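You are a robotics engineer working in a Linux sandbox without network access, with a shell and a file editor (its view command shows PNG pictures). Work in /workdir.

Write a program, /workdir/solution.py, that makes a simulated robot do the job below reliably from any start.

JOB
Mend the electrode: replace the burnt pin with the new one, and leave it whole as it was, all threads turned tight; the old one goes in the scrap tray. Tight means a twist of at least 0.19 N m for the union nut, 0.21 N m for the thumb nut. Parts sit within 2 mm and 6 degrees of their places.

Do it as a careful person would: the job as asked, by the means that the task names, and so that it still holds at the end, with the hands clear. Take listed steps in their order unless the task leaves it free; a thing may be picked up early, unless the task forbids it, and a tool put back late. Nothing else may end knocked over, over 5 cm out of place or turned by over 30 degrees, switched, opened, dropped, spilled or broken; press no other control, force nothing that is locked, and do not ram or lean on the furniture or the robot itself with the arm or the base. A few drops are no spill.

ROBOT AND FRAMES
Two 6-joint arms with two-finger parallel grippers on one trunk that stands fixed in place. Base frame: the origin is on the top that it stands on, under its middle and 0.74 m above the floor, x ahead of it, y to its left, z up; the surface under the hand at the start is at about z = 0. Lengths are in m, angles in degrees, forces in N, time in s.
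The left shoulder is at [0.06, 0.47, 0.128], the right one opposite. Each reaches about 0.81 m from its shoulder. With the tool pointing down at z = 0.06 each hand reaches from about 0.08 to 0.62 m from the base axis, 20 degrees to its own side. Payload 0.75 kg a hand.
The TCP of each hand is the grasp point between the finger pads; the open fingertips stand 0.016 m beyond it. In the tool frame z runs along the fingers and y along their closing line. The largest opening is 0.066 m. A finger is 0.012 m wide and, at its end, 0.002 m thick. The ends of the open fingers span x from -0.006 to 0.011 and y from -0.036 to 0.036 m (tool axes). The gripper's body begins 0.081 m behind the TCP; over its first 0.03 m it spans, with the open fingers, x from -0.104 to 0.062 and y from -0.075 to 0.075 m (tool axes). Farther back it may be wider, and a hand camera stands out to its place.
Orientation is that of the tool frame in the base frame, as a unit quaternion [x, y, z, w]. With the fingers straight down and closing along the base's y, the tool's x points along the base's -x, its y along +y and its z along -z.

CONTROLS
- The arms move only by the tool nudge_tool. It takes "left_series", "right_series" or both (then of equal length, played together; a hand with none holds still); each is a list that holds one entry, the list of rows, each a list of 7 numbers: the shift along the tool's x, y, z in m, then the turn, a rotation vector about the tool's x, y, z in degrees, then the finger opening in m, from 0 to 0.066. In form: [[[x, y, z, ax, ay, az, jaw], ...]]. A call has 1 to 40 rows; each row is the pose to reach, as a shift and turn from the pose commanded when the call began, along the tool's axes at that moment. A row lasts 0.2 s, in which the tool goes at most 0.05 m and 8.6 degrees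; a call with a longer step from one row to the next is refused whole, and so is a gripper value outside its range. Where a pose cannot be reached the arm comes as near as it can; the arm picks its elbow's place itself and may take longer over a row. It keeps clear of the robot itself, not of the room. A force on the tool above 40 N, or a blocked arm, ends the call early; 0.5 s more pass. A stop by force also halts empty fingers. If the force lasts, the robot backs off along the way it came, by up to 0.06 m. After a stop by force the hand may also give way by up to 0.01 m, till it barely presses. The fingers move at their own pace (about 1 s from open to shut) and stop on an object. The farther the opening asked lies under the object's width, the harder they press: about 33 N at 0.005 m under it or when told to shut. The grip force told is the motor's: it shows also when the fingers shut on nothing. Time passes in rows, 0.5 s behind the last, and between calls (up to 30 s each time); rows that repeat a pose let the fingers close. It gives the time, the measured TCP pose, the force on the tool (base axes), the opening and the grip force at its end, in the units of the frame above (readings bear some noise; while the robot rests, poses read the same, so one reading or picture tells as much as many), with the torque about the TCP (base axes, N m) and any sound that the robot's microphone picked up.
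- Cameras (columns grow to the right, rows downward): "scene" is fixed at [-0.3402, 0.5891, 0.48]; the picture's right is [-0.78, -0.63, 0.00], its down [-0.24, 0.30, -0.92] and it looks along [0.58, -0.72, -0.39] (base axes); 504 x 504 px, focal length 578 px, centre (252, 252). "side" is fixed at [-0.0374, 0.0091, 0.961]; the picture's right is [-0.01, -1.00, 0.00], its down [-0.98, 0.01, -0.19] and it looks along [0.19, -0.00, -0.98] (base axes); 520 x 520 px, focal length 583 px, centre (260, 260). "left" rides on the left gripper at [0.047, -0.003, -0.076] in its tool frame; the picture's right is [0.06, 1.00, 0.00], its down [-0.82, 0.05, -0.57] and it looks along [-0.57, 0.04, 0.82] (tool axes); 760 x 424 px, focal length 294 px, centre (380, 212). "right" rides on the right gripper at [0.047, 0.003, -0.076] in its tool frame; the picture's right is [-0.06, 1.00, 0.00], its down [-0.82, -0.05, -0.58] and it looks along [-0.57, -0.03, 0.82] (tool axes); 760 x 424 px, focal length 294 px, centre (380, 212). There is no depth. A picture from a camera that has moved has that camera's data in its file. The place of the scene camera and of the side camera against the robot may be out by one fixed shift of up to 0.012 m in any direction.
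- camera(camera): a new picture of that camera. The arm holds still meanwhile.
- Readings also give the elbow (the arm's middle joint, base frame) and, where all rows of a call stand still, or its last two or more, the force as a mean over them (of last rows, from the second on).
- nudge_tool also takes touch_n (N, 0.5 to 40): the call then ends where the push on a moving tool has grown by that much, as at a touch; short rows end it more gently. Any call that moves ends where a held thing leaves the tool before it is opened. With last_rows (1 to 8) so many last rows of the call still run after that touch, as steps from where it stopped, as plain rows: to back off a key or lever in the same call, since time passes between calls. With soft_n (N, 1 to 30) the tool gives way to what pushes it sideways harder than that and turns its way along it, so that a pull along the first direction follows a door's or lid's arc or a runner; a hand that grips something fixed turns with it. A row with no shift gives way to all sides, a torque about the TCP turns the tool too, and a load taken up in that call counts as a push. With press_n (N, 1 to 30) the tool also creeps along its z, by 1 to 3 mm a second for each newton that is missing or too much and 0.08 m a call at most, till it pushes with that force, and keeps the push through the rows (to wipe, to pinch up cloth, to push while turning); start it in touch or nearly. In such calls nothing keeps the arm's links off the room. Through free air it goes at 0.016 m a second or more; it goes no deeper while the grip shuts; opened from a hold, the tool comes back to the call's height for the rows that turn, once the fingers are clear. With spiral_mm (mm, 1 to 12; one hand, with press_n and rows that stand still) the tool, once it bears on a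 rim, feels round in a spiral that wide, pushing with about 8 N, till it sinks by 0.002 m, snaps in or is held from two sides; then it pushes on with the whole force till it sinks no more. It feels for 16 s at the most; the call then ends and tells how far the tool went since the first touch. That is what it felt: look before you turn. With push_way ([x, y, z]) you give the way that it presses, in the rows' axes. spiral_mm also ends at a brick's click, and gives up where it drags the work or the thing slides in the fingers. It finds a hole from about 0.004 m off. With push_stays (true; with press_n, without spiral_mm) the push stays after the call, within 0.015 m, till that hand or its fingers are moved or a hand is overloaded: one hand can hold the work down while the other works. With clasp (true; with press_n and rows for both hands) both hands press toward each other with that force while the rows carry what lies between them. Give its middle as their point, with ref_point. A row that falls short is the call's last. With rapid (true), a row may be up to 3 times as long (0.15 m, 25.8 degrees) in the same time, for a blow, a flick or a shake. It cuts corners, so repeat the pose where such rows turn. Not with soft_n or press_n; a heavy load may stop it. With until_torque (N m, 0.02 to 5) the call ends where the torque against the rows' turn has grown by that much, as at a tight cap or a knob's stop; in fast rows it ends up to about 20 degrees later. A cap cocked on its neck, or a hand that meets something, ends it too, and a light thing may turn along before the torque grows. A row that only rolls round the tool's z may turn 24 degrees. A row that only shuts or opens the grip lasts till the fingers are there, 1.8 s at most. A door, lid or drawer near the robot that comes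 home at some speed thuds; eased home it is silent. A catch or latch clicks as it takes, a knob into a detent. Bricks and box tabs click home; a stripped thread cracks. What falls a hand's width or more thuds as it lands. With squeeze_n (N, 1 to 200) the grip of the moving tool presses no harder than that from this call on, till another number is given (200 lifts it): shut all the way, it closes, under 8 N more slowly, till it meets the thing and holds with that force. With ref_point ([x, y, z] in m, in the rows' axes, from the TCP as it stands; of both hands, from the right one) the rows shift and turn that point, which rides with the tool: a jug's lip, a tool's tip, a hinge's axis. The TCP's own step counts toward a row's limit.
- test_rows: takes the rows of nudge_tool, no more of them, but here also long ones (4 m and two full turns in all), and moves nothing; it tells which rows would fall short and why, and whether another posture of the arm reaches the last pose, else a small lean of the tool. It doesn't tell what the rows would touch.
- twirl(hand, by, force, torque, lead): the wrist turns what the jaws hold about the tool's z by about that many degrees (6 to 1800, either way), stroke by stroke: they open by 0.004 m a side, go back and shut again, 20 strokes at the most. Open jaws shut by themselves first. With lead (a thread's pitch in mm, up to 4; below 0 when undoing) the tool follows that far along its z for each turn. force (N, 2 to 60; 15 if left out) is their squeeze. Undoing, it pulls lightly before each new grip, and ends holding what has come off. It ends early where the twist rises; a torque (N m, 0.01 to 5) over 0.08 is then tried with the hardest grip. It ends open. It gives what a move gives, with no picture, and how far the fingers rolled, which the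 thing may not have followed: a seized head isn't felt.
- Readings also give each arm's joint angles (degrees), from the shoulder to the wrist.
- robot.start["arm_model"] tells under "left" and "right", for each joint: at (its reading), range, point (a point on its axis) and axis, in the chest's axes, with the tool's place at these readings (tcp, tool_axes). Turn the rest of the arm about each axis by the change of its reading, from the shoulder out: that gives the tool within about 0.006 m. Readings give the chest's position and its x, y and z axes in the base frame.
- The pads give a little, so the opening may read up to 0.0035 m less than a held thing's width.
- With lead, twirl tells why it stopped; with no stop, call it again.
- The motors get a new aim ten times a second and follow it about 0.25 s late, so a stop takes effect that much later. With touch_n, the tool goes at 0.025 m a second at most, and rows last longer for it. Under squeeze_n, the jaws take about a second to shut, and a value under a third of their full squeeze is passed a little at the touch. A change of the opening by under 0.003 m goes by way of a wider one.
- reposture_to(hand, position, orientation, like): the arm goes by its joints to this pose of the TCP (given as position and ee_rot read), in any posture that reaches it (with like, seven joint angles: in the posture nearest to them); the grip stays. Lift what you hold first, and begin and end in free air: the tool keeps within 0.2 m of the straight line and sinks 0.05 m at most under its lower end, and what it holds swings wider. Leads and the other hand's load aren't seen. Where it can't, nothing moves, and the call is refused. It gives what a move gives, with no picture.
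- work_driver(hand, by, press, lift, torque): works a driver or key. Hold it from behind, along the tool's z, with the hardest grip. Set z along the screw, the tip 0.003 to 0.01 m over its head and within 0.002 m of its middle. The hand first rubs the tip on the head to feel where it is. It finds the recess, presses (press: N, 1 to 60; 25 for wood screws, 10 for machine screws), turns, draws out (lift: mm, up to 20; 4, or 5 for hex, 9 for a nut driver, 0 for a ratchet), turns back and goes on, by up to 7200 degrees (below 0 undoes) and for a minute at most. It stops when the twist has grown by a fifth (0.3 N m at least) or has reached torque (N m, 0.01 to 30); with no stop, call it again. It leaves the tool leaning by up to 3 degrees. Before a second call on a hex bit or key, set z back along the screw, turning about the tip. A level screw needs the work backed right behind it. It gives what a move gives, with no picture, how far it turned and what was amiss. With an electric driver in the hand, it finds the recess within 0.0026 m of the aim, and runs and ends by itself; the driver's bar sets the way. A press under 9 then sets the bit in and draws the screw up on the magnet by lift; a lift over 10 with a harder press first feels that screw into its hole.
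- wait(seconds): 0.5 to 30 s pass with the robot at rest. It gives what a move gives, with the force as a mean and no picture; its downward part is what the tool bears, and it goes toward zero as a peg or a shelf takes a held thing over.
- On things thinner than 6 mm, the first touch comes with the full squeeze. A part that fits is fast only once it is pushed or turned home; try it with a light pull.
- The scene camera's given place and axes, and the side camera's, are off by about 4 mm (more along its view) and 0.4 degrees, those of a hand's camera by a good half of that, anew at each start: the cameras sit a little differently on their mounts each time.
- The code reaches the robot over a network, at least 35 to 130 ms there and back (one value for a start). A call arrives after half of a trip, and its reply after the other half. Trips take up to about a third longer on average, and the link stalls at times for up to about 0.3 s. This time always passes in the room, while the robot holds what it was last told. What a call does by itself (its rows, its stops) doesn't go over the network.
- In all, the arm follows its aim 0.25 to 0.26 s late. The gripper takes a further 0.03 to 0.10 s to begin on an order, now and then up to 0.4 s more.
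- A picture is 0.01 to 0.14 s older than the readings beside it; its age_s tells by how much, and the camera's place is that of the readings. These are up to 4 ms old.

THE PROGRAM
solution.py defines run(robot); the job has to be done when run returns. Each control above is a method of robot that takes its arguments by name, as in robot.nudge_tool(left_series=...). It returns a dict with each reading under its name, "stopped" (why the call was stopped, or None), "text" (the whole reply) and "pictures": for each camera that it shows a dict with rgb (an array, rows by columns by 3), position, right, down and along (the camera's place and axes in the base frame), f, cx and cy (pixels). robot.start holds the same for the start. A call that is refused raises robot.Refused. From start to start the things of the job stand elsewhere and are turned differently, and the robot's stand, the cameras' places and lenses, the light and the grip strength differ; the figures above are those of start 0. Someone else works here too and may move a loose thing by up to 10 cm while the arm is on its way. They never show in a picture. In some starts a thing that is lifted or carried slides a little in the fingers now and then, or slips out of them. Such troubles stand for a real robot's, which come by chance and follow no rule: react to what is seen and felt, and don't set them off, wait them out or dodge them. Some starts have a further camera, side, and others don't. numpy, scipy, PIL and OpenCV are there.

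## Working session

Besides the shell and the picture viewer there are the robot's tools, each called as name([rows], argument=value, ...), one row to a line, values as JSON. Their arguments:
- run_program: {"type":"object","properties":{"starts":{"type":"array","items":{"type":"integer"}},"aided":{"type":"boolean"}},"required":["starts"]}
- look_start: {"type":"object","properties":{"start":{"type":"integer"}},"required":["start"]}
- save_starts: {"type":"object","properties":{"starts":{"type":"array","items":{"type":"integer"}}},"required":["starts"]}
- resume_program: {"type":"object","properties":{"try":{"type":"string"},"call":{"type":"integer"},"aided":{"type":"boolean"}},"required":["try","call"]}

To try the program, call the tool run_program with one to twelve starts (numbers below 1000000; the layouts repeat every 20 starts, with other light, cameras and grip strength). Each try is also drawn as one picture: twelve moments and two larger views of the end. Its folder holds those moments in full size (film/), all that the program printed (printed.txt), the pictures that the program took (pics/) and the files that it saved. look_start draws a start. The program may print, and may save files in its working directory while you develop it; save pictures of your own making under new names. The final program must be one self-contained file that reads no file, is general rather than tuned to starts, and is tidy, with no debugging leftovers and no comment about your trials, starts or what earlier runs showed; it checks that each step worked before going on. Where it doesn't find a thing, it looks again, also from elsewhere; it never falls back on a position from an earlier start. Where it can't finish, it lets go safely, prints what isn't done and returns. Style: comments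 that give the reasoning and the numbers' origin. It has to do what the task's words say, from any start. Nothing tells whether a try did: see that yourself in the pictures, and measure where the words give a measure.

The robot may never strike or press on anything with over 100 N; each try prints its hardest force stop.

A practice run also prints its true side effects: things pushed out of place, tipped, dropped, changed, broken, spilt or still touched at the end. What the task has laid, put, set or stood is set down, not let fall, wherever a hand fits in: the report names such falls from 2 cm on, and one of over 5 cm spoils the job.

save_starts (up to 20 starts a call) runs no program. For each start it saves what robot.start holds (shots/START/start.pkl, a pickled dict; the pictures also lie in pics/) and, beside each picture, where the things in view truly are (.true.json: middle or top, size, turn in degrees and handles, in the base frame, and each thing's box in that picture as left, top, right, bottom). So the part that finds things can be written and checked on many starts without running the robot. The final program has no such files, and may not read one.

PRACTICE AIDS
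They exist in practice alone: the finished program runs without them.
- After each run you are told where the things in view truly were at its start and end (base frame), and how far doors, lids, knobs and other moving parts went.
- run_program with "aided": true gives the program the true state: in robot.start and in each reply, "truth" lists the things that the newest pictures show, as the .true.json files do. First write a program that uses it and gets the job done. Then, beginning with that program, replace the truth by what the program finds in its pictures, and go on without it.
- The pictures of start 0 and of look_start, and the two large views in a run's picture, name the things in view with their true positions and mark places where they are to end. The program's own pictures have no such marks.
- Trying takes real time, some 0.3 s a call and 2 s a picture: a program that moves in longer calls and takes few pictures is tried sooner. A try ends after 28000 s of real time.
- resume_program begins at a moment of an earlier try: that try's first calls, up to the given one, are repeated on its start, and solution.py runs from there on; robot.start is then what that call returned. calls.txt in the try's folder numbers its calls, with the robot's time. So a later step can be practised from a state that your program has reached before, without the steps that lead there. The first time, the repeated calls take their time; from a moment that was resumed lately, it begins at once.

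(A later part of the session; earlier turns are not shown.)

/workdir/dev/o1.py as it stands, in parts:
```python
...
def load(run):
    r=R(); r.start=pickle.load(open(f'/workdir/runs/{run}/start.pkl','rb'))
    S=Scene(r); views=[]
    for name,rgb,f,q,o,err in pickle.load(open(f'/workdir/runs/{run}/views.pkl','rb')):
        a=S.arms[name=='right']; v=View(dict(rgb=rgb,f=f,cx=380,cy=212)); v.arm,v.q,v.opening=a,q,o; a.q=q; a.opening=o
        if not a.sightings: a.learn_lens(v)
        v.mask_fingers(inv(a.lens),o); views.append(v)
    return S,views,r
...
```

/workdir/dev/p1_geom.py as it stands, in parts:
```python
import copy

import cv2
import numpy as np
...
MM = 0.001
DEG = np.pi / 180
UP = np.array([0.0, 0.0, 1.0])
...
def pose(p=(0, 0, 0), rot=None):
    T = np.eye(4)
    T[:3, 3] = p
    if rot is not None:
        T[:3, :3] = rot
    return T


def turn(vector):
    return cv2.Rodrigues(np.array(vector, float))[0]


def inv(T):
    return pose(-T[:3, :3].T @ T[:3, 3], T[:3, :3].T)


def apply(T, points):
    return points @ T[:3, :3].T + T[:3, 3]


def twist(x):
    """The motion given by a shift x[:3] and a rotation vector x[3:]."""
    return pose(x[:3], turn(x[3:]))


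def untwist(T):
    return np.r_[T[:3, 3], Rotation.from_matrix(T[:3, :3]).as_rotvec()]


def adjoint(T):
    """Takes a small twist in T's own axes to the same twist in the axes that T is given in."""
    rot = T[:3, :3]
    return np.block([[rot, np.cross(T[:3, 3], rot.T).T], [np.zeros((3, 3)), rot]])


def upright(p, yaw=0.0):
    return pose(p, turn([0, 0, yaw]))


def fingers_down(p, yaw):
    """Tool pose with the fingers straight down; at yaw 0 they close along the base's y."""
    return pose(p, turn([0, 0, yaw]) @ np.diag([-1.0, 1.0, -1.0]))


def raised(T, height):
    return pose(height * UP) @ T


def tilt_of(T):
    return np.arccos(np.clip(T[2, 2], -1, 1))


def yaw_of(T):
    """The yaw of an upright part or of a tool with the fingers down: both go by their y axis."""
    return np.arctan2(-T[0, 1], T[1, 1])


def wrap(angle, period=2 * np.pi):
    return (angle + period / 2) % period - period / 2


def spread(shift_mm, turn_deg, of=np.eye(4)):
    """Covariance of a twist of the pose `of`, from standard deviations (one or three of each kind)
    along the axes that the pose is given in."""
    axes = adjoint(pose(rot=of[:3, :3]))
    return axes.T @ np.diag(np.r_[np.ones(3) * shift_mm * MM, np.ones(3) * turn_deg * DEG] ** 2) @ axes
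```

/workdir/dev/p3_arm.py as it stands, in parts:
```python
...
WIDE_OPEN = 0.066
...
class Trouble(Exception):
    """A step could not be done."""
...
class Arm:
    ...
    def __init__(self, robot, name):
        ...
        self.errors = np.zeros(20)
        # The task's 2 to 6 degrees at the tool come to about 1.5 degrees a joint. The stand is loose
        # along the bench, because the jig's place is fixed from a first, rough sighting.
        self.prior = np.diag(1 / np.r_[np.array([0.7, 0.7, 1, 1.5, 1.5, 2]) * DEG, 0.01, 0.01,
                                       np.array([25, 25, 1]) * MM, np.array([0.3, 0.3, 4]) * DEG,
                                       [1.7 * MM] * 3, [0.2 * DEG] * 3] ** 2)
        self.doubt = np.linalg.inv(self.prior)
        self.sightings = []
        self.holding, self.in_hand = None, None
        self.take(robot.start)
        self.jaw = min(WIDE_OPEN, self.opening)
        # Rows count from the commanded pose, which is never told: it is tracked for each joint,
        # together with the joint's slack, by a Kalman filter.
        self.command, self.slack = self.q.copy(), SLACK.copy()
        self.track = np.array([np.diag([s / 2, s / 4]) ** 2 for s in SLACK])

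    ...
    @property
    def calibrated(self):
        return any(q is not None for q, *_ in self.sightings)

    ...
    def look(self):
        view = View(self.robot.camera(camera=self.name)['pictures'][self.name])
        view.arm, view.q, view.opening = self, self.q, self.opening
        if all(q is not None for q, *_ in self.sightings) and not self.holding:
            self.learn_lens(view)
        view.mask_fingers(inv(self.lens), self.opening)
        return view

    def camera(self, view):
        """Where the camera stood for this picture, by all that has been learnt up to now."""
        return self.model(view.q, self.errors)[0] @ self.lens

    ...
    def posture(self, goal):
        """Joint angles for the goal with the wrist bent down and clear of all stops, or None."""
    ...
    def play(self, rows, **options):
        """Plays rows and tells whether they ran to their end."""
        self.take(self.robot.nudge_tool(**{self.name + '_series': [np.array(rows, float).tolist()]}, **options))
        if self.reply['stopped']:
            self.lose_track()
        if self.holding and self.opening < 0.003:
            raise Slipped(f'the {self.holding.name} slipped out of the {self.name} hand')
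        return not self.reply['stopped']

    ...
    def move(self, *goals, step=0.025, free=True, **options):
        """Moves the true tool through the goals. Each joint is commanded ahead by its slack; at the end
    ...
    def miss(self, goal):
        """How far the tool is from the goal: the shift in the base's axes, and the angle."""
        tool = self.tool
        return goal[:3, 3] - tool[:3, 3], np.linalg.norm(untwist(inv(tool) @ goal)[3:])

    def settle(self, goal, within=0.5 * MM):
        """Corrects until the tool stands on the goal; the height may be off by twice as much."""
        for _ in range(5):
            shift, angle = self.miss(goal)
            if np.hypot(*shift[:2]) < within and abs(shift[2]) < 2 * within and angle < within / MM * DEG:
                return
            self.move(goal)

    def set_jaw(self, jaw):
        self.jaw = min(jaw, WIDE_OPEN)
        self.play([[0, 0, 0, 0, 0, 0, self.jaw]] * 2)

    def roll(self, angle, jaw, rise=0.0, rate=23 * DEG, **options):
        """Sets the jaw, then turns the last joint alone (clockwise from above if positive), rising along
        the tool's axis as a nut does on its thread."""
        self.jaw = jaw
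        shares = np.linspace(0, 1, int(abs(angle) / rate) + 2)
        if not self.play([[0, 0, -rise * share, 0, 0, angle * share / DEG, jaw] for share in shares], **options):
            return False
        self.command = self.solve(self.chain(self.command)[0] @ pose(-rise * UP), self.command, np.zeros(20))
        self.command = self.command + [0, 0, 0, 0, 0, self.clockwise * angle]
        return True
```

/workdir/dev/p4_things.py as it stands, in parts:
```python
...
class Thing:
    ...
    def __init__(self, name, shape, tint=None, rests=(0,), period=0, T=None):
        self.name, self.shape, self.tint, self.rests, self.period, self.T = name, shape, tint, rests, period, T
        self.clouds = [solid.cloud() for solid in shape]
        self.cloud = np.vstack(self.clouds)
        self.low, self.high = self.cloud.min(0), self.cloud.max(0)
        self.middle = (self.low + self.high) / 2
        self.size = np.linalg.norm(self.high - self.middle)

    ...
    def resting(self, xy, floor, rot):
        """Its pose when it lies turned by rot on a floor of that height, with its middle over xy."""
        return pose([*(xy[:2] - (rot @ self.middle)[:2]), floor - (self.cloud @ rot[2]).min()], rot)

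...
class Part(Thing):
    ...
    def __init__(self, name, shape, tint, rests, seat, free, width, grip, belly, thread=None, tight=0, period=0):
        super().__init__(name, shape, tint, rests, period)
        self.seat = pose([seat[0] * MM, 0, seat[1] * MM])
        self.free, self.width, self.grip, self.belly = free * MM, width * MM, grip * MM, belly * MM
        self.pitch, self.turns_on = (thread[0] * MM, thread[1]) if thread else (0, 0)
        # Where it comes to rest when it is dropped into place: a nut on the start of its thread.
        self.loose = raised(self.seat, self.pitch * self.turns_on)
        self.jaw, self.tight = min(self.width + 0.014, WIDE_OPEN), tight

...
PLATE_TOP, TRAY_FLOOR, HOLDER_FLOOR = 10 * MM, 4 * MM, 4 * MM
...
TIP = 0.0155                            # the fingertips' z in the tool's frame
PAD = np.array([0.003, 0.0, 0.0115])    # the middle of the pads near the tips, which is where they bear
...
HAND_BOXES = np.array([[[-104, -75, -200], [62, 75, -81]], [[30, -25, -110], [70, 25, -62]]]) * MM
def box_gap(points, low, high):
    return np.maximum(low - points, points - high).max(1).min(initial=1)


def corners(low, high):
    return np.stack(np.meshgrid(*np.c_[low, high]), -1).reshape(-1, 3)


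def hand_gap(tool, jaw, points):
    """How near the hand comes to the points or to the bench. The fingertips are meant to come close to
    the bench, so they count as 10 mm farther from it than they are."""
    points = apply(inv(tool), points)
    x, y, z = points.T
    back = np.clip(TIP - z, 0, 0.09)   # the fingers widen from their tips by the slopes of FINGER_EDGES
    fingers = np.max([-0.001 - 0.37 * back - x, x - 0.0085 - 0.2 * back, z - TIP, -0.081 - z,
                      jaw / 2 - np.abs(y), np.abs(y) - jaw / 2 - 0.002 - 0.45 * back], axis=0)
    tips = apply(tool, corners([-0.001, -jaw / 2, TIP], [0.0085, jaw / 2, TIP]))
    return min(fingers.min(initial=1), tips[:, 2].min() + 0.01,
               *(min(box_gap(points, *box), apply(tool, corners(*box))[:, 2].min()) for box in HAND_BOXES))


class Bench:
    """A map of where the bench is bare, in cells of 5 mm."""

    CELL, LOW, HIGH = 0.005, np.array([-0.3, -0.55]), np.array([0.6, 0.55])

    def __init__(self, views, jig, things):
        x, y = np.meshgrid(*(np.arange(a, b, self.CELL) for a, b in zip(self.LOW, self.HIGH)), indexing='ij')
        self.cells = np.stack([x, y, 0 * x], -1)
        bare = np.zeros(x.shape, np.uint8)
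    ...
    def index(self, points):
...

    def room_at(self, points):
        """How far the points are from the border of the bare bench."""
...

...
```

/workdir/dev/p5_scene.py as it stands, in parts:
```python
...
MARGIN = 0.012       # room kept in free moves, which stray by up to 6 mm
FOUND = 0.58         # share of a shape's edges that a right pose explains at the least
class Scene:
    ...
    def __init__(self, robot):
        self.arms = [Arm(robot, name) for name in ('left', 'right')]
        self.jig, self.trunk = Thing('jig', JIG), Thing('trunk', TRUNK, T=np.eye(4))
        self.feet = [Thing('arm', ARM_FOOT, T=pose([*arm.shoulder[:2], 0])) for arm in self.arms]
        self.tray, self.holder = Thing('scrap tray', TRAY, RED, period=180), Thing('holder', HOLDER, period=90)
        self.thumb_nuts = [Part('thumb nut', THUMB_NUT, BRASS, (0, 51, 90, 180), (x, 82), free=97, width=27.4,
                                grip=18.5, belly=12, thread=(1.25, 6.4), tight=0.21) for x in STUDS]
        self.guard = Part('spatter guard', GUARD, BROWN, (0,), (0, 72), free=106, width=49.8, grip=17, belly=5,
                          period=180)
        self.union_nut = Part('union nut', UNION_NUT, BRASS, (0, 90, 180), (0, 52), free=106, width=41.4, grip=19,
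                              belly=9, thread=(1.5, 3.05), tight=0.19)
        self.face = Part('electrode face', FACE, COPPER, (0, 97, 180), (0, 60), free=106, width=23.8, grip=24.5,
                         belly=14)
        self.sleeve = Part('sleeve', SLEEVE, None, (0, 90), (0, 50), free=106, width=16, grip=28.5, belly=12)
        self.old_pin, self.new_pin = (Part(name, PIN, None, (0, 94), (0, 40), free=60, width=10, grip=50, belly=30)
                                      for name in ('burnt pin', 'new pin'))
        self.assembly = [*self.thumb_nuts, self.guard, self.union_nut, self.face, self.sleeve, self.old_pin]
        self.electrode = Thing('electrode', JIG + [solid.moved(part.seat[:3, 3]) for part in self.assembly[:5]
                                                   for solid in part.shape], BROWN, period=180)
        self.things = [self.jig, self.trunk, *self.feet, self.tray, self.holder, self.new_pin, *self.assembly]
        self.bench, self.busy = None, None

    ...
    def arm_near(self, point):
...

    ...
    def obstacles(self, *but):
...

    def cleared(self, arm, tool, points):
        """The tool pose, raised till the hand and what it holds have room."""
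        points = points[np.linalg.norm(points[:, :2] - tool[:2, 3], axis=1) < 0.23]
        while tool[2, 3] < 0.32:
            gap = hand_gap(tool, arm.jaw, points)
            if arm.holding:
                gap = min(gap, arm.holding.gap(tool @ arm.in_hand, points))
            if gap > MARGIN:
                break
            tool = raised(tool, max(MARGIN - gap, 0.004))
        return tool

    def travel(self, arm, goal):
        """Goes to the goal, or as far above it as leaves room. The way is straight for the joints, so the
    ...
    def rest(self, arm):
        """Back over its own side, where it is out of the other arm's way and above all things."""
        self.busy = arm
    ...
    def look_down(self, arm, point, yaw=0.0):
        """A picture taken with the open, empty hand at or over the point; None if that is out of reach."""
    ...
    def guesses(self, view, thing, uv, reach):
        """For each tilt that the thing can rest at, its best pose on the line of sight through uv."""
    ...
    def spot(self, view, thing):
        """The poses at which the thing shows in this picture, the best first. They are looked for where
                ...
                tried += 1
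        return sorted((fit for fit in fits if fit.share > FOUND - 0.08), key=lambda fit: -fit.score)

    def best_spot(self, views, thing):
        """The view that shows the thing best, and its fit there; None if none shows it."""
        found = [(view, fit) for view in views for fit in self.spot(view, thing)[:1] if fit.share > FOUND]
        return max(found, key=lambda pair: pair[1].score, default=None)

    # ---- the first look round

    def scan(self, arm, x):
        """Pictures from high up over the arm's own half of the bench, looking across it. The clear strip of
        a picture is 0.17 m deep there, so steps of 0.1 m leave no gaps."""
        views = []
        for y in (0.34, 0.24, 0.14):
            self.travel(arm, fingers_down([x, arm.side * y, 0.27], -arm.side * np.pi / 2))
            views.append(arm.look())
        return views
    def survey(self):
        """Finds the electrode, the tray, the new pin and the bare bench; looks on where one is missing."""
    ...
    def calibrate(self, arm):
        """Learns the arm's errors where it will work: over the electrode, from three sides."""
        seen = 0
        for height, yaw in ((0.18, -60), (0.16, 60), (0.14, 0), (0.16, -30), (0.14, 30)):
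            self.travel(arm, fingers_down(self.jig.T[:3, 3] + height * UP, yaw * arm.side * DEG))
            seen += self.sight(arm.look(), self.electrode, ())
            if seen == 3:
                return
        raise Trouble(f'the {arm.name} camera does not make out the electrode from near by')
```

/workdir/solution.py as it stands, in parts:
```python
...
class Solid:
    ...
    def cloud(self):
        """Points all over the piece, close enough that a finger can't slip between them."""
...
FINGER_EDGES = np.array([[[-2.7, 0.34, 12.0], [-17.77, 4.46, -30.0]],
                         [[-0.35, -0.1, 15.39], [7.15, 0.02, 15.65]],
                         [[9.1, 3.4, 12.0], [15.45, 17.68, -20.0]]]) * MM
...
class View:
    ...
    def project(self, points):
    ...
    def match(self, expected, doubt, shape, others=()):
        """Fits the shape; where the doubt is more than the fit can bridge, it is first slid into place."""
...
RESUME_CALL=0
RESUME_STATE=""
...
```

View /tmp/m.png

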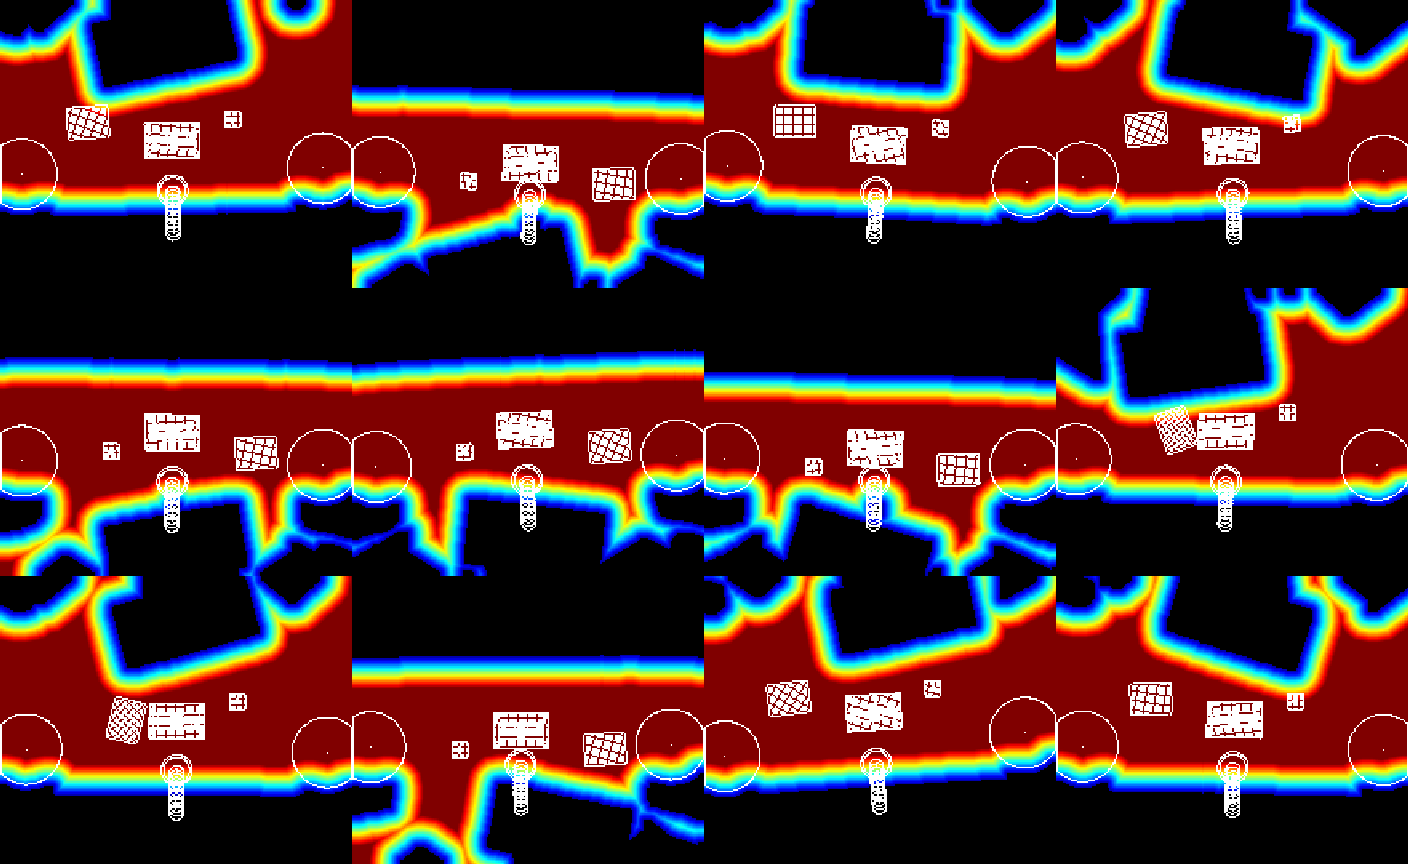

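```bash
cd /workdir; python3 - <<'E'
p='/workdir/dev/p4_things.py'; s=open(p).read()
old=s[s.index("def hand_gap("):s.index("class Bench")]
new='''def hand_gaps(tool, jaw, points):
    """How near the fingers come to the points or to the bench, and how near the rest of the hand. The
    fingertips may graze the bench, so they count as 4 mm farther from it than they are."""
    points = apply(inv(tool), points)
    x, y, z = points.T
    back = np.clip(TIP - z, 0, 0.09)   # the fingers widen from their tips by the slopes of FINGER_EDGES
    fingers = np.max([-0.001 - 0.37 * back - x, x - 0.0085 - 0.2 * back, z - TIP, -0.081 - z,
                      jaw / 2 - np.abs(y), np.abs(y) - jaw / 2 - 0.002 - 0.45 * back], axis=0)
    tips = apply(tool, corners([-0.001, -jaw / 2, TIP], [0.0085, jaw / 2, TIP]))
    return np.array([min(fingers.min(initial=1), tips[:, 2].min() + 0.004),
                     min(min(box_gap(points, *box), apply(tool, corners(*box))[:, 2].min()) for box in HAND_BOXES)])


'''
s=s.replace(old,new)
s=s.replace("        self.jaw, self.tight =","""        # In the tool's frame when it is gripped from above, on the middle of the pads.
        self.upright_hold = inv(fingers_down([PAD[0], 0, self.grip], 0))
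        self.jaw, self.tight =""")
open(p,'w').write(s)

p='/workdir/dev/p3_arm.py'; s=open(p).read()
s=s.replace("if self.holding and self.opening < 0.003:","if self.holding and (self.opening < 0.003 or 'left the tool' in (self.reply['stopped'] or '')):")
open(p,'w').write(s)

p='/workdir/dev/p5_scene.py'; s=open(p).read()
s=s.replace("gap = hand_gap(tool, arm.jaw, points)","gap = hand_gaps(tool, arm.jaw, points).min()")
s=s.replace('''    # ---- the first look round
''','''    def measure(self, view, thing):
        """Puts the thing's pose right if it shows within some millimetres of where it should be."""
        fit = self.fit(view, thing, thing.T, spread(np.array([3, 3, 1]), np.array([0.7, 0.7, 4]), thing.T))
        if fit.share > FOUND:
            thing.T = fit.T
        return fit.share > FOUND

    def on_axis(self, view, part):
        """The part's best fit at any height over its seat, where it ends if it sticks or slides back."""
        seat = self.jig.T @ part.seat
        doubt = spread(np.array([0.7, 0.7, 3]), np.array([3, 3, 1]), seat)
        return max((self.fit(view, part, raised(seat, height), doubt, False)
                    for height in np.arange(0, part.free - seat[2, 3], 0.006)), key=lambda fit: fit.score)

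    def inspect(self, thing, place):
        """Looks at the place from close above and from two sides, which tells top from bottom, and sets
        the thing's pose if both pictures bear one out."""
        arm, views = self.arm_near(place), []
        for yaw in (0, -80, 80, -160):
            if len(views) < 2:
                view = self.look_down(arm, place + (0.035 + thing.size) * UP, yaw * arm.side * DEG)
                views += [view] if view else []
        found = []
        for first, second in zip(views, views[::-1]):
            seen = apply(inv(arm.camera(first)), place)
            fits = list(self.guesses(first, thing, first.project(seen), first.f * 0.012 / seen[2]))
            if isinstance(thing, Part) and np.linalg.norm((place - (self.jig.T @ thing.seat)[:3, 3])[:2]) < 0.015:
                fits.append(self.on_axis(first, thing))
            for fit in fits:
                fit = self.fit(first, thing, fit.T, spread(2, 8), False)   # it may lean on something
                other = self.fit(second, thing, fit.T, spread(1, 2), False)
                if fit.share + other.share > 2 * FOUND:
                    found.append((fit.score + other.score, fit.T @ twist(untwist(inv(fit.T) @ other.T) / 2)))
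        if found:
            thing.T = max(found, key=lambda pair: pair[0])[1]
        return bool(found)

    def search(self, thing):
        """Looks for a thing that is not where it was, in strips ever farther from there."""
        was, thing.T = thing.place, None
        near_seat = isinstance(thing, Part) and np.linalg.norm((was - (self.jig.T @ thing.seat)[:3, 3])[:2]) < 0.015
        if near_seat and self.inspect(thing, np.r_[was[:2], apply(thing.seat, thing.middle)[2]]):
            return
        looked = []
        for step in (0, -0.09, 0.09, -0.18, 0.18, -0.27, 0.27):
            for way, turned in (([1, 0], False), ([0, 1], True)):
                point = np.r_[was[:2] + step * np.array(way), 0.12 + 1.5 * thing.size]
                arm = self.arm_near(point)
                view = self.look_down(arm, point, -turned * arm.side * np.pi / 2)
                for fit in self.spot(view, thing) if view else ():
                    place = apply(fit.T, thing.middle)
                    if all(np.linalg.norm(place - other) > 0.01 for other in looked):
                        looked.append(place)
                        if self.inspect(thing, place):
                            return
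        thing.T = pose(was - thing.middle)
        raise Trouble(f'the {thing.name} is nowhere to be seen')

    # ---- the first look round
''')
open(p,'w').write(s)
E
cat > dev/p6_job.py <<'E'


# ---------------------------------------------------------------- the job

UPRIGHT = 12 * DEG    # a part that tilts less than this stands on its foot, or falls onto it
SLOW = 0.006          # m a row, for a part that slides on a stud, on the pin or in the bore


class Job(Scene):

    # ---- choosing grips and places

    def roomiest(self, arm, part, choices, points):
        """Of (tool pose, drawback) pairs, the one that best weighs the room for the hand, on its way straight
        down too, against the drawback (in m of room); None if none has room and is within reach."""
        points = points[np.linalg.norm(points[:, :2] - choices[0][0][:2, 3], axis=1) < 0.25]
        rated = []
        for tool, drawback in choices:
            fingers, body = np.min([hand_gaps(raised(tool, height), part.jaw, points)
                                    for height in np.arange(0, 0.08, 0.015)], axis=0)
            if fingers > 0.001 and body > 0.006:
                rated.append((2 * min(fingers, 0.006) + min(body, 0.02) - drawback, tool))
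        rated.sort(key=lambda pair: -pair[0])
        return next((tool for _, tool in rated if arm.posture(tool) is not None), None)

    def hold_for(self, arm, part, T, in_hand, points=None):
        """The tool pose for the part at T, turned about the vertical in any way that makes no difference to it."""
        choices = []
        for spin in np.arange(0, 360, part.period or 30) * DEG:
            tool = upright(T[:3, 3], spin) @ pose(rot=T[:3, :3]) @ inv(in_hand)
            if not part.period:
                tool = upright(T[:3, 3], spin - yaw_of(T @ inv(in_hand))) @ pose(rot=T[:3, :3]) @ inv(in_hand)
            # Turned a little toward the far side, the last joint has the most room and the camera a free view.
            drawback = 0.002 * abs(wrap(yaw_of(tool) + arm.side * 10 * DEG))
            choices.append((tool, drawback + (0.05 if part.period and arm.holding and spin else 0)))
        return self.roomiest(arm, part, choices, self.obstacles(part) if points is None else points)

    def free_places(self, arm, part):
        """Poses for the part on bare bench on the arm's side, the nearest first. Each leaves 25 mm for the
        fingers all round, and 40 mm to the bench's border."""
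        points = self.obstacles(part)
        taken = cKDTree(points[points[:, 2] < 0.15, :2])
        cells = self.bench.cells[::2, ::2].reshape(-1, 3)
        cells = cells[((cells - self.jig.place)[:, 1] * arm.side > 0) & (self.bench.room_at(cells) > 0.05)]
        cells = cells[taken.query(cells[:, :2])[0] > 0.03]
        for cell in cells[np.argsort(np.linalg.norm(cells - part.place * [1, 1, 0], axis=1))]:
            for spin in (0, np.pi / 2)[:2 if part.period else 1]:
                T = upright(cell, yaw_of(self.jig.T) + spin)
                outline = apply(T, part.cloud[part.cloud[:, 2] > -1][::3])
                if self.bench.room_at(outline).min() > 0.04 and taken.query(outline[:, :2])[0].min() > 0.025:
                    yield T

    # ---- taking up

    def hover(self, arm, thing):
        """A picture from over the thing; from over its grip if it is a part that stands."""
        if isinstance(thing, Part) and tilt_of(thing.T) < UPRIGHT:
            grip = self.hold_for(arm, thing, upright(thing.T[:3, 3], yaw_of(thing.T)), thing.upright_hold)
            if grip is not None:
                return self.look_down(arm, grip[:3, 3] + 0.045 * UP, yaw_of(grip))
        return self.look_down(arm, thing.place + (0.035 + thing.size) * UP, -arm.side * np.pi / 2)

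    def locate(self, thing, lean=0.0):
        """Makes sure where the thing is now, and gives the arm for it: the nearer one, reckoned from `lean`
        to the left of it."""
        for _ in range(3):
            arm = self.arm_near(thing.place + [0, lean, 0])
            if not arm.practised:
                self.calibrate(arm)
            if not thing.astray:
                view = self.hover(arm, thing)
                if view and self.measure(view, thing):
                    return arm
            thing.astray = False
            self.search(thing)
        raise Trouble(f'the {thing.name} cannot be made out')

    def grasp(self, arm, part, grip):
        arm.jaw = part.jaw
        arm.settle(raised(grip, max(arm.tool[2, 3] - grip[2, 3], 0)), 2 * MM)
        arm.move(grip, step=0.008, free=False, touch_n=25)
        if abs(arm.miss(grip)[0][2]) > 0.005:
            raise Trouble(f'the fingers do not get down to the {part.name}')
        arm.settle(grip, 0.8 * MM)

    def close_on(self, arm, part):
        arm.set_jaw(0)
        if not -0.0045 < arm.opening - part.width < 0.002:   # the pads give by up to 3.5 mm
            raise Trouble(f'the fingers did not close on the {part.name}')
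        arm.holding, arm.in_hand = part, inv(arm.tool) @ part.T
        arm.in_hand[1, 3] -= apply(arm.in_hand, np.array([0, 0, part.belly]))[1]   # the fingers centre it

    def take(self, part, lean=0.0):
        """Finds the part, stands it up or unscrews it as need be, and lifts it clear. Gives the arm."""
        arm = self.locate(part, lean)
        for _ in range(4):
            if tilt_of(part.T) > UPRIGHT:
                self.stand_up(arm, part)
                arm = self.locate(part, lean)
        T = upright(part.T[:3, 3], yaw_of(part.T))
        grip = self.hold_for(arm, part, T, part.upright_hold) if tilt_of(part.T) < UPRIGHT else None
        if grip is None:
            raise Trouble(f'the {part.name} cannot be gripped as it lies')
        over_seat = np.linalg.norm((T - self.jig.T @ part.seat)[:2, 3]) < 0.004
        self.grasp(arm, part, grip)
        if over_seat and part.pitch:
            self.unscrew(arm, part, yaw_of(grip))
        else:
            part.T = T
            self.close_on(arm, part)
        foot = (arm.tool @ arm.in_hand)[2, 3]
        arm.move(raised(arm.tool, part.free + 0.006 - foot if over_seat else 0.02), step=SLOW, free=False)
        return arm

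    def stand_up(self, arm, part):
        """Grips a fallen part with the hand leaning toward its top, and sets it down on free bench with the
        hand leaning the other way. That turns it by up to 90 degrees."""
        tilt, axis, belly = tilt_of(part.T), part.T[:3, 2], apply(part.T, np.array([0, 0, part.belly]))
        headings = [np.arctan2(axis[1], axis[0])] if tilt < np.pi - UPRIGHT else np.arange(12) * np.pi / 6
        choices = [(pose(belly, turn(heading * UP) @ turn([0, lean, 0])) @ fingers_down([0, 0, 0], flip) @ pose(-PAD),
                    0.06 * abs(min(tilt, 45 * DEG) - lean))
                   for heading in headings for flip in (0, np.pi) for lean in np.arange(-30, 46, 5) * DEG]
        grip = self.roomiest(arm, part, choices, self.obstacles(part))
        if grip is None:
            raise Trouble(f'there is no room to grip the fallen {part.name}')
        arm.jaw = part.jaw
        self.travel(arm, raised(grip, 0.03))
        self.grasp(arm, part, grip)
        self.close_on(arm, part)
        arm.move(raised(arm.tool, 0.02), step=SLOW, free=False)
        self.put_aside(arm)

    # ---- setting down

    def check_hold(self, view):
        """Finds how the part sits in the fingers. It can slide along the pads and swing about the line between them."""
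        arm, part = view.arm, view.arm.holding
        about_pads = adjoint(inv(arm.in_hand) @ pose(PAD))
        doubt = about_pads @ spread(np.array([1.5, 0.4, 2]), np.array([0.7, 3, 0.7])) @ about_pads.T
        fit = view.match(inv(arm.lens) @ arm.in_hand, doubt, part.shape, (), False)
        if fit.share > FOUND - 0.08:
            arm.in_hand = arm.lens @ fit.T

    def lower(self, arm, tool):
        """Goes straight down to the tool pose and 1.5 mm beyond; tells whether the part got there."""
        for _ in range(3):
            before = arm.tool[2, 3]
            arm.move(raised(tool, -0.0015), step=0.005, free=False, touch_n=15)
            if arm.tool[2, 3] < tool[2, 3] + 0.0005 or arm.tool[2, 3] > before - 0.001:
                break
        return arm.tool[2, 3] < tool[2, 3] + 0.003

    def put(self, arm, T, entry, within):
        """Brings the part to T, straight down from `entry` above it, where it is lined up to `within`."""
        part = arm.holding
        for _ in range(3):
            tool = self.hold_for(arm, part, T, arm.in_hand)
            if tool is None:
                break
            self.travel(arm, raised(tool, entry))
            self.check_hold(self.look(arm))
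            tool = self.hold_for(arm, part, T, arm.in_hand)
            if tool is None:
                break
            arm.settle(raised(tool, entry), within)
            if self.lower(arm, tool):
                self.release(arm)
                return
            arm.move(raised(tool, entry), step=SLOW, free=False)
        raise Trouble(f'the {part.name} does not go down into its place')

    def release(self, arm):
        part, arm.holding = arm.holding, None
        part.T = arm.tool @ arm.in_hand
        arm.set_jaw(part.jaw)

    def withdraw(self, arm):
        arm.move(raised(arm.tool, 0.04), step=0.01, free=False)

    def put_aside(self, arm):
        """Sets the held part on free bench, as nearly upright as the hand has room for."""
        part = arm.holding
        part.T = arm.tool @ arm.in_hand
        points = self.obstacles(part)
        axis = part.T[:3, 2]
        level = turn(np.arctan2(axis[1], axis[0]) * UP)
        for tilt in sorted(rest + more for rest in part.rests for more in (0, 5, 10)):
            for place in itertools.islice(self.free_places(arm, part), 0, 400, 1 if tilt_of(part.T) < UPRIGHT else 10):
                rot = level @ turn([0, tilt * DEG - tilt_of(part.T), 0]) @ level.T @ part.T[:3, :3]
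                T = place if part.period else part.resting(place[:3, 3], 0, rot)
                if self.hold_for(arm, part, T, arm.in_hand, points) is not None:
                    self.put(arm, T, 0.012, 2 * MM)
                    part.T = part.resting(part.place, 0, level @ turn([0, min(part.rests, key=lambda rest: abs(
                        rest - tilt)) * DEG - tilt_of(part.T), 0]) @ level.T @ part.T[:3, :3]) if False else part.T
                    self.withdraw(arm)
                    return
        raise Trouble(f'there is no room on the bench for the {part.name}')

    # ---- threads

    def stroke(self, arm):
        """The range of the last joint through which the hand can roll here, clear of the trunk and the leaflet."""
        points = np.vstack([apply(self.trunk.T, self.trunk.cloud), self.bench.cloud])
        ends = []
        for way in (-1, 1):
            angle = 0
            while abs(arm.rolled + angle + way * 3 * DEG) < 166 * DEG and hand_gaps(
                    arm.tool @ upright([0, 0, 0], angle + way * 3 * DEG), WIDE_OPEN, points)[1] > MARGIN + 0.003:
                angle += way * 3 * DEG
            ends.append(arm.rolled + angle)
        if ends[1] - ends[0] < np.pi / 2:
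            raise Trouble('the hand has no room to turn')
        return ends

    def centre(self, arm, nut, turns, within=0.8 * MM, offset=0.0):
        """Sets the open fingers round the nut as it stands so many turns above its seat."""
        height = nut.grip + nut.pitch * np.clip(turns, 0, nut.turns_on)
        arm.settle(fingers_down((self.jig.T @ nut.seat)[:3, 3] + height * UP, yaw_of(arm.tool)) @ pose([-offset, 0, 0]),
                   within)

    def unscrew(self, arm, nut, yaw):
        """Undoes the nut, stroke by stroke, till it follows a light pull. Ends holding it."""
        loosely = nut.width + 0.007
        low, high = self.stroke(arm)
        for _ in range(4):
            goal = nut.undone + max(nut.turns_on - nut.undone, 0.5) + 0.4
            while nut.undone < goal - 0.01:
                angle = min(high - low, (goal - nut.undone) * 2 * np.pi)
                arm.roll(low + angle - arm.rolled, loosely)
                self.centre(arm, nut, nut.undone, 1.2 * MM)
                arm.roll(-angle, 0, nut.pitch * angle / (2 * np.pi))
                if arm.opening < nut.width - 0.0045:
                    raise Trouble(f'the fingers missed the {nut.name}')
                nut.undone += angle / (2 * np.pi)
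            arm.roll(wrap(yaw_of(arm.tool) - yaw - np.pi + arm.rolled * 0 + np.pi) if False else
                     arm.clockwise * arm.posture(fingers_down(arm.tool[:3, 3], yaw))[5] - arm.rolled, loosely)
            self.centre(arm, nut, nut.turns_on, offset=PAD[0])
            nut.T = self.jig.T @ nut.loose
            self.close_on(arm, nut)
            # The arm gives 1 mm for 3 N, so this pulls with under 20 N on a nut that is still caught.
            held = arm.tool
            arm.move(raised(held, 0.006), step=SLOW, free=False)
            if arm.tool[2, 3] > held[2, 3] + 0.0025:
                return
            arm.move(held, free=False)
            arm.holding = None
        raise Trouble(f'the {nut.name} does not come off')

    def screw_on(self, arm, nut):
        """Runs the nut down till the twist rises, then tightens it in small steps."""
        loosely, turns, idle = nut.width + 0.007, 0, []
        low, high = self.stroke(arm)
        angle = high - low
        # The thread may take up to one turn to catch. Strokes that can reach the seat go at half the speed,
        # since a stop takes effect 0.25 s late.
        while turns < nut.turns_on + 2.5:
            arm.roll(low - arm.rolled, loosely)
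            self.centre(arm, nut, nut.turns_on - max(turns - 0.5, 0), 1.2 * MM)
            turns += angle / (2 * np.pi)
            nut.undone = max(nut.turns_on - turns, 0)
            if not arm.roll(angle, 0, -nut.pitch * angle / (2 * np.pi), until_torque=0.1,
                            rate=(23 if turns < nut.turns_on - 0.3 else 12) * DEG):
                turns -= (high - arm.rolled) / (2 * np.pi)
                if turns > nut.turns_on - 0.6:
                    break
            else:
                idle.append(arm.torque)
        else:
            raise Trouble(f'the {nut.name} does not run down')
        self.tighten(arm, nut, max(np.median(idle), 0) if idle else 0.05, (low + high) / 2)

    def tighten(self, arm, nut, idle, middle):
        """The twist is the wrist's torque less that of free running. It is brought 0.1 N m above what is asked,
        five times the reading's noise. It grows by about 0.017 N m a degree."""
        for _ in range(3):
            arm.roll(middle - 30 * DEG - arm.rolled, nut.width + 0.007)
            self.centre(arm, nut, 0, offset=PAD[0])   # off the pads' middle, the nut walks out under this load
            arm.set_jaw(0)
            twists = [0.0]
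            while arm.rolled < middle + 30 * DEG and np.mean(twists[-2:]) < nut.tight + 0.1:
                arm.roll(np.clip((nut.tight + 0.1 - twists[-1]) / 0.035, 1.5, 5) * DEG, 0, hold=2)
                twists.append(arm.torque - idle)
            arm.set_jaw(nut.jaw)
            if max(np.convolve(twists, [0.5, 0.5], 'valid')) > nut.tight + 0.06:
                return
        raise Trouble(f'the {nut.name} does not come tight')

    # ---- the steps

    def lay_aside(self, part):
        arm = self.take(part, -self.tray_side * 0.02)
        self.put_aside(arm)
        self.locate(part)

    def scrap(self, pin):
        self.locate(self.tray)
        arm = self.take(pin, self.tray_side * 0.09)
        self.put(arm, upright(self.tray.T[:3, 3] * [1, 1, 0] + TRAY_FLOOR * UP), 0.03, 2 * MM)
        self.withdraw(arm)
        self.locate(pin)
        if not self.in_tray(pin):
            raise Trouble(f'the {pin.name} is not in the tray')

    def in_tray(self, pin):
        return (np.abs(apply(inv(self.tray.T) @ pin.T, pin.cloud))[:, :2] < self.tray.high[:2]).all()

    def install(self, part):
        arm = self.take(part)
        T = self.jig.T @ part.loose
        self.put(arm, T, part.free + 0.004 - T[2, 3], 0.4 * MM)
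        if part.pitch:
            part.undone = part.turns_on
            self.screw_on(arm, part)
        self.withdraw(arm)
        part.T = self.jig.T @ part.seat
        if not self.seated(self.hover(arm, part), part):
            part.astray = True
            raise Trouble(f'the {part.name} is not on its seat')

    def seated(self, view, part):
        seat = self.jig.T @ part.seat
        fit = self.fit(view, part, seat, spread(np.array([0.7, 0.7, 3]), np.array([3, 3, 1]), seat), False)
        return fit.share > FOUND - 0.08 and np.linalg.norm((fit.T - seat)[:3, 3]) < 0.002 and tilt_of(fit.T) < 5 * DEG

    def free_hand(self, arm):
        """After trouble: a part still held is left on the jig if it is caught there, else set on the bench."""
        part = arm.holding
        if part:
            part.T = arm.tool @ arm.in_hand
            caught = np.linalg.norm((part.T - self.jig.T @ part.seat)[:2, 3]) < 0.004 and part.T[2, 3] < part.free - 0.003
            if arm.opening > 0.003 and not caught:
                self.put_aside(arm)
                return
            self.release(arm)
            part.astray = True
        elif arm.jaw == 0:
            arm.set_jaw(arm.opening + 0.01)
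        self.withdraw(arm)

    def do(self, step, part):
        for _ in range(4):
            try:
                return step(part)
            except Trouble as trouble:
                print(f'{trouble}; trying again')
                if self.busy:
                    self.free_hand(self.busy)
        raise Trouble(f'gave up on the {part.name}')

    def steps(self):
        self.tray_side = np.sign((self.tray.place - self.jig.place)[1])
        nuts = sorted(self.thumb_nuts, key=lambda nut: -self.tray_side * nut.place[1])
        covers = [*nuts, self.guard, self.union_nut, self.face, self.sleeve]
        return ([(self.lay_aside, part) for part in covers] + [(self.scrap, self.old_pin)]
                + [(self.install, part) for part in [self.new_pin, *covers[::-1]]])
E
python3 - <<'E'
p='/workdir/dev/p6_job.py'; s=open(p).read()
a=s.index("                    part.T = part.resting(part.place, 0, level"); b=s.index("                    self.withdraw(arm)",a)
s=s[:a]+s[b:]
a=s.index("            arm.roll(wrap(yaw_of(arm.tool) - yaw - np.pi"); b=s.index("            self.centre(arm, nut, nut.turns_on, offset")
s=s[:a]+"            arm.roll(start - arm.rolled, loosely)\n"+s[b:]
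s=s.replace("    def unscrew(self, arm, nut, yaw):","    def unscrew(self, arm, nut):").replace("self.unscrew(arm, part, yaw_of(grip))","self.unscrew(arm, part)")
s=s.replace("        loosely = nut.width + 0.007\n","        loosely, start = nut.width + 0.007, arm.rolled\n")
s=s.replace("part.cloud[part.cloud[:, 2] > -1][::3]","part.cloud[::3]")
open(p,'w').write(s)
p='/workdir/dev/p1_geom.py'; s=open(p).read()
s=s.replace("import copy\n","import copy\nimport itertools\n"); open(p,'w').write(s)
p='/workdir/dev/p4_things.py'; s=open(p).read()
s=s.replace("        self.clouds = [","        self.astray = False   # true when it has fallen, or is for another reason not at T\n        self.clouds = [")
s=s.replace("        self.jaw, self.tight =","        self.undone = 0.0   # turns from its seat\n        self.jaw, self.tight =")
open(p,'w').write(s)
p='/workdir/dev/p3_arm.py'; s=open(p).read()
s=s.replace("        self.holding, self.in_hand = None, None\n","        self.holding, self.in_hand, self.practised = None, None, False\n")
s=s.replace("def roll(self, angle, jaw, rise=0.0, rate=23 * DEG, **options):","def roll(self, angle, jaw, rise=0.0, rate=23 * DEG, hold=0, **options):")
s=s.replace("shares = np.linspace(0, 1, int(abs(angle) / rate) + 2)","shares = [*np.linspace(0, 1, int(abs(angle) / rate) + 2), *[1] * hold]")
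open(p,'w').write(s)
p='/workdir/dev/p5_scene.py'; s=open(p).read()
s=s.replace("            if seen == 3:\n                return","            if seen == 3:\n                arm.practised = True\n                return")
open(p,'w').write(s)
E
cat > dev/dbg.py <<'E'


import pickle, base64, zlib, time, sys, io, copyreg, traceback, functools
np.set_printoptions(precision=1, suppress=True, linewidth=250)
class Spy:
    """dev only: counts and logs calls"""
    def __init__(s, robot):
        s._r=robot; s.start=robot.start; s.Refused=robot.Refused; s.n=RESUME_CALL; s.log=[]; s.truth=robot.start.get('truth'); s.clock=0
    def __getattr__(s,name):
        if name.startswith('_'): raise AttributeError(name)
        def f(**k):
            r=getattr(s._r,name)(**k)
            s.n+=1
            s.truth=r.get('truth',s.truth); s.clock=r.get('clock',s.clock)
            s.log.append((s.n,name,k,{a:b for a,b in r.items() if a not in('pictures',)}))
            if r.get('stopped'): print(s.n,'STOPPED',r['stopped'][:90])
            for l in r.get('text','').split('\n'):
                if 'heard' in l or 'short' in l: print(s.n,'TEXT',l[:200])
            return r
        return f
def truth(robot,name,near=None):
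    name={'sleeve':'insulating sleeve','electrode face':'copper electrode face'}.get(name,name)
    L=[t for t in robot.truth or [] if t['name']==name and 'centre' in t]
    if not L: return None
    return min(L,key=lambda t:np.linalg.norm(np.array(t['centre'][:2])-near[:2])) if near is not None else L[0]
class _P(pickle.Pickler):
    def persistent_id(s,o):
        if isinstance(o,Spy): return 'spy'
        if isinstance(o,type) and globals().get(o.__name__) is o and o.__module__==Spy.__module__: return 'cls:'+o.__name__
    def reducer_override(s,o):
        if type(o).__module__==Spy.__module__ and not isinstance(o,type) and globals().get(type(o).__name__) is type(o):
            return (copyreg._reconstructor,(type(o),object,None),o.__dict__)
        return NotImplemented
def dumps(state):
    b=io.BytesIO(); _P(b).dump(state); return zlib.compress(b.getvalue(),1)
def loads(data,robot=None):
    class U(pickle.Unpickler):
        def persistent_load(s,i): return robot if i=='spy' else globals()[i[4:]]
    return U(io.BytesIO(zlib.decompress(data))).load()
def checkpoint(robot,state):
    open(f'ck_{robot.n}.pkl','wb').write(dumps(state)); print('checkpoint',robot.n)
def restore(robot):
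    return loads(base64.b64decode(RESUME_STATE),robot)
E
cat > dev/build.py <<'E'
import sys,base64,zlib,glob
# usage: build.py main.py[,..] [run call]   |  build.py final
src=''.join(open(f).read() for f in sorted(glob.glob('/workdir/dev/p[0-9]_*.py')))
if sys.argv[1]!='final':
    call=0; st=''
    if len(sys.argv)>2:
        call=int(sys.argv[3]); st=base64.b64encode(open(f'/workdir/runs/{sys.argv[2]}/ck_{call}.pkl','rb').read()).decode()
    src+=f'\nRESUME_CALL={call}\nRESUME_STATE="{st}"\n'+open('/workdir/dev/dbg.py').read()+''.join(open('/workdir/dev/'+m).read() for m in sys.argv[1].split(','))
open('/workdir/solution.py','w').write(src); compile(src,'s','exec')
E
cat > dev/hooks.py <<'E'
G={}
def P(*a): print(G['r'].n,f"{G['r'].clock:.0f}s",*a)
def hook(cls,name,after=None,before=None):
    f=getattr(cls,name)
    def g(s,*a,**k):
        b=before(s,*a,**k) if before else None
        r=f(s,*a,**k)
        if after: after(s,r,b,*a,**k)
        return r
    setattr(cls,name,g)
def base(job):
    # world frame -> true base frame, from the jig's true pose
    if 'jig' not in G: return inv(job.trunk.T)
    y=min((np.pi/2,-np.pi/2),key=lambda y:abs(wrap(y-yaw_of(job.jig.T))))
    return upright([*G['jig'][:2],0],y)@inv(job.jig.T)
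def vs(job,thing,T=None):
    T=thing.T if T is None else T
    p=apply(base(job)@T,thing.middle); t=truth(G['r'],thing.name,p)
    s=f'{thing.name} at {p*1000} tilt {tilt_of(T)/DEG:.1f}'
    if t: s+=f" err {(p-t['centre'])*1000} true tilt {t['tilt']} yaw {t['yaw']}"
    return s
def snap(view):
    job=G['job']; a=view.arm
    open(f'v_{G["r"].n}.pkl','wb').write(dumps(dict(n=G['r'].n,arm=a.name,rgb=view.rgb,f=view.f,q=view.q,opening=view.opening,errors=a.errors,lens=a.lens,camera=a.camera(view),
        things=[(t.name,t.T) for t in job.things],holding=a.holding and job.things.index(a.holding),in_hand=a.in_hand,truth=G['r'].truth,base=base(job) if job.jig.T is not None else None)))
hook(Arm,'look',lambda s,r,b:snap(r))
def keep(s,r,b,*a,**k): G['fit']=r
hook(View,'match',keep)
hook(Scene,'sight',lambda s,r,b,view,*a:P('sight',view.arm.name,f"{G['fit'].share:.2f} {G['fit'].count}",(view.arm.tool-b)[:3,3]*1000),lambda s,view,*a:view.arm.tool)
hook(Scene,'measure',lambda s,r,b,view,thing:P('measure',r,f"{G['fit'].share:.2f} {G['fit'].count}",vs(s,thing),'moved',(thing.T-b)[:3,3]*1000),lambda s,view,thing:thing.T)
hook(Scene,'inspect',lambda s,r,b,thing,place:P('inspect',r,apply(base(s),place)*1000,vs(s,thing) if r else ''))
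hook(Scene,'search',None,lambda s,thing:P('SEARCH',vs(s,thing)))
hook(Scene,'calibrate',lambda s,r,b,arm:P('calibrated',arm.name,'zero',arm.errors[:6]/DEG,'jig in base',(inv(twist(arm.errors[8:14]))@s.jig.T)[:2,3]*1000,'by trunk',(inv(s.trunk.T)@s.jig.T)[:2,3]*1000))
def ch(s,r,b,view):
    a=view.arm; x=untwist(a.in_hand@pose([0,0,a.holding.belly]) @inv(b@pose([0,0,a.holding.belly])))
    bl=np.array([0,0,a.holding.belly])
    P('hold',f"{G['fit'].share:.2f} {G['fit'].count}",'belly',apply(a.in_hand,bl)*1000,'shift',(apply(a.in_hand,bl)-apply(b,bl))*1000,'turn',x[3:]/DEG,vs(s,a.holding,a.tool@a.in_hand))
hook(Job,'check_hold',ch,lambda s,view:view.arm.in_hand)
hook(Job,'close_on',lambda s,r,b,arm,part:P('closed',arm.name,part.name,round(arm.opening*1000,1),'yaw',round(yaw_of(arm.tool)/DEG),'lean',round(180-tilt_of(arm.tool)/DEG),'belly',apply(arm.in_hand,np.array([0,0,part.belly]))*1000))
hook(Job,'lower',lambda s,r,b,arm,tool:P('lower',r,'entry miss',b*1000,'end miss',arm.miss(tool)[0]*1000,'F',arm.reply[arm.name+'_force']),lambda s,arm,tool:arm.miss(tool)[0][:2])
hook(Job,'seated',lambda s,r,b,view,part:P('seated',r,f"{G['fit'].share:.2f} {G['fit'].count}",vs(s,part,G['fit'].T)))
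hook(Job,'stroke',lambda s,r,b,arm:P('stroke',np.array(r)/DEG))
def rl(s,r,b,angle,jaw,*a,**k):
    if jaw==0: P('roll',round(angle/DEG,1),'did',round((s.rolled-b)/DEG,1),'T',s.torque,'o',round(s.opening*1000,1),'tool',apply(base(G['job']),s.tool[:3,3])*1000)
hook(Arm,'roll',rl,lambda s,*a,**k:s.rolled)
def run(robot):
    robot=G['r']=Spy(robot); t0=time.time()
    try:
        if RESUME_STATE:
            job,first,jig=restore(robot); G['job']=job
            if jig: G['jig']=jig
        else:
            t=truth(robot,'spatter guard')
            if t: G['jig']=t['centre']
            job=G['job']=Job(robot); job.survey(); first=0; job.plan=[(f.__name__,p) for f,p in job.steps()]
            P('surveyed',vs(job,job.tray),vs(job,job.new_pin))
        main(robot,job,first)
    except Exception: print(traceback.format_exc())
    finally:
        print('real',round(time.time()-t0),'cpu',round(time.process_time()))
        pickle.dump(robot.log,open('log.pkl','wb'))
def main(robot,job,first):
    for k,(name,part) in enumerate(job.plan):
        if k<first: continue
        checkpoint(robot,(job,k,G.get('jig'))); P('=====',k,name,part.name)
        job.do(getattr(job,name),part)
    job.rest(job.busy); P('DONE')
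E
python3 dev/build.py hooks.py
```

```text
(no output)
```

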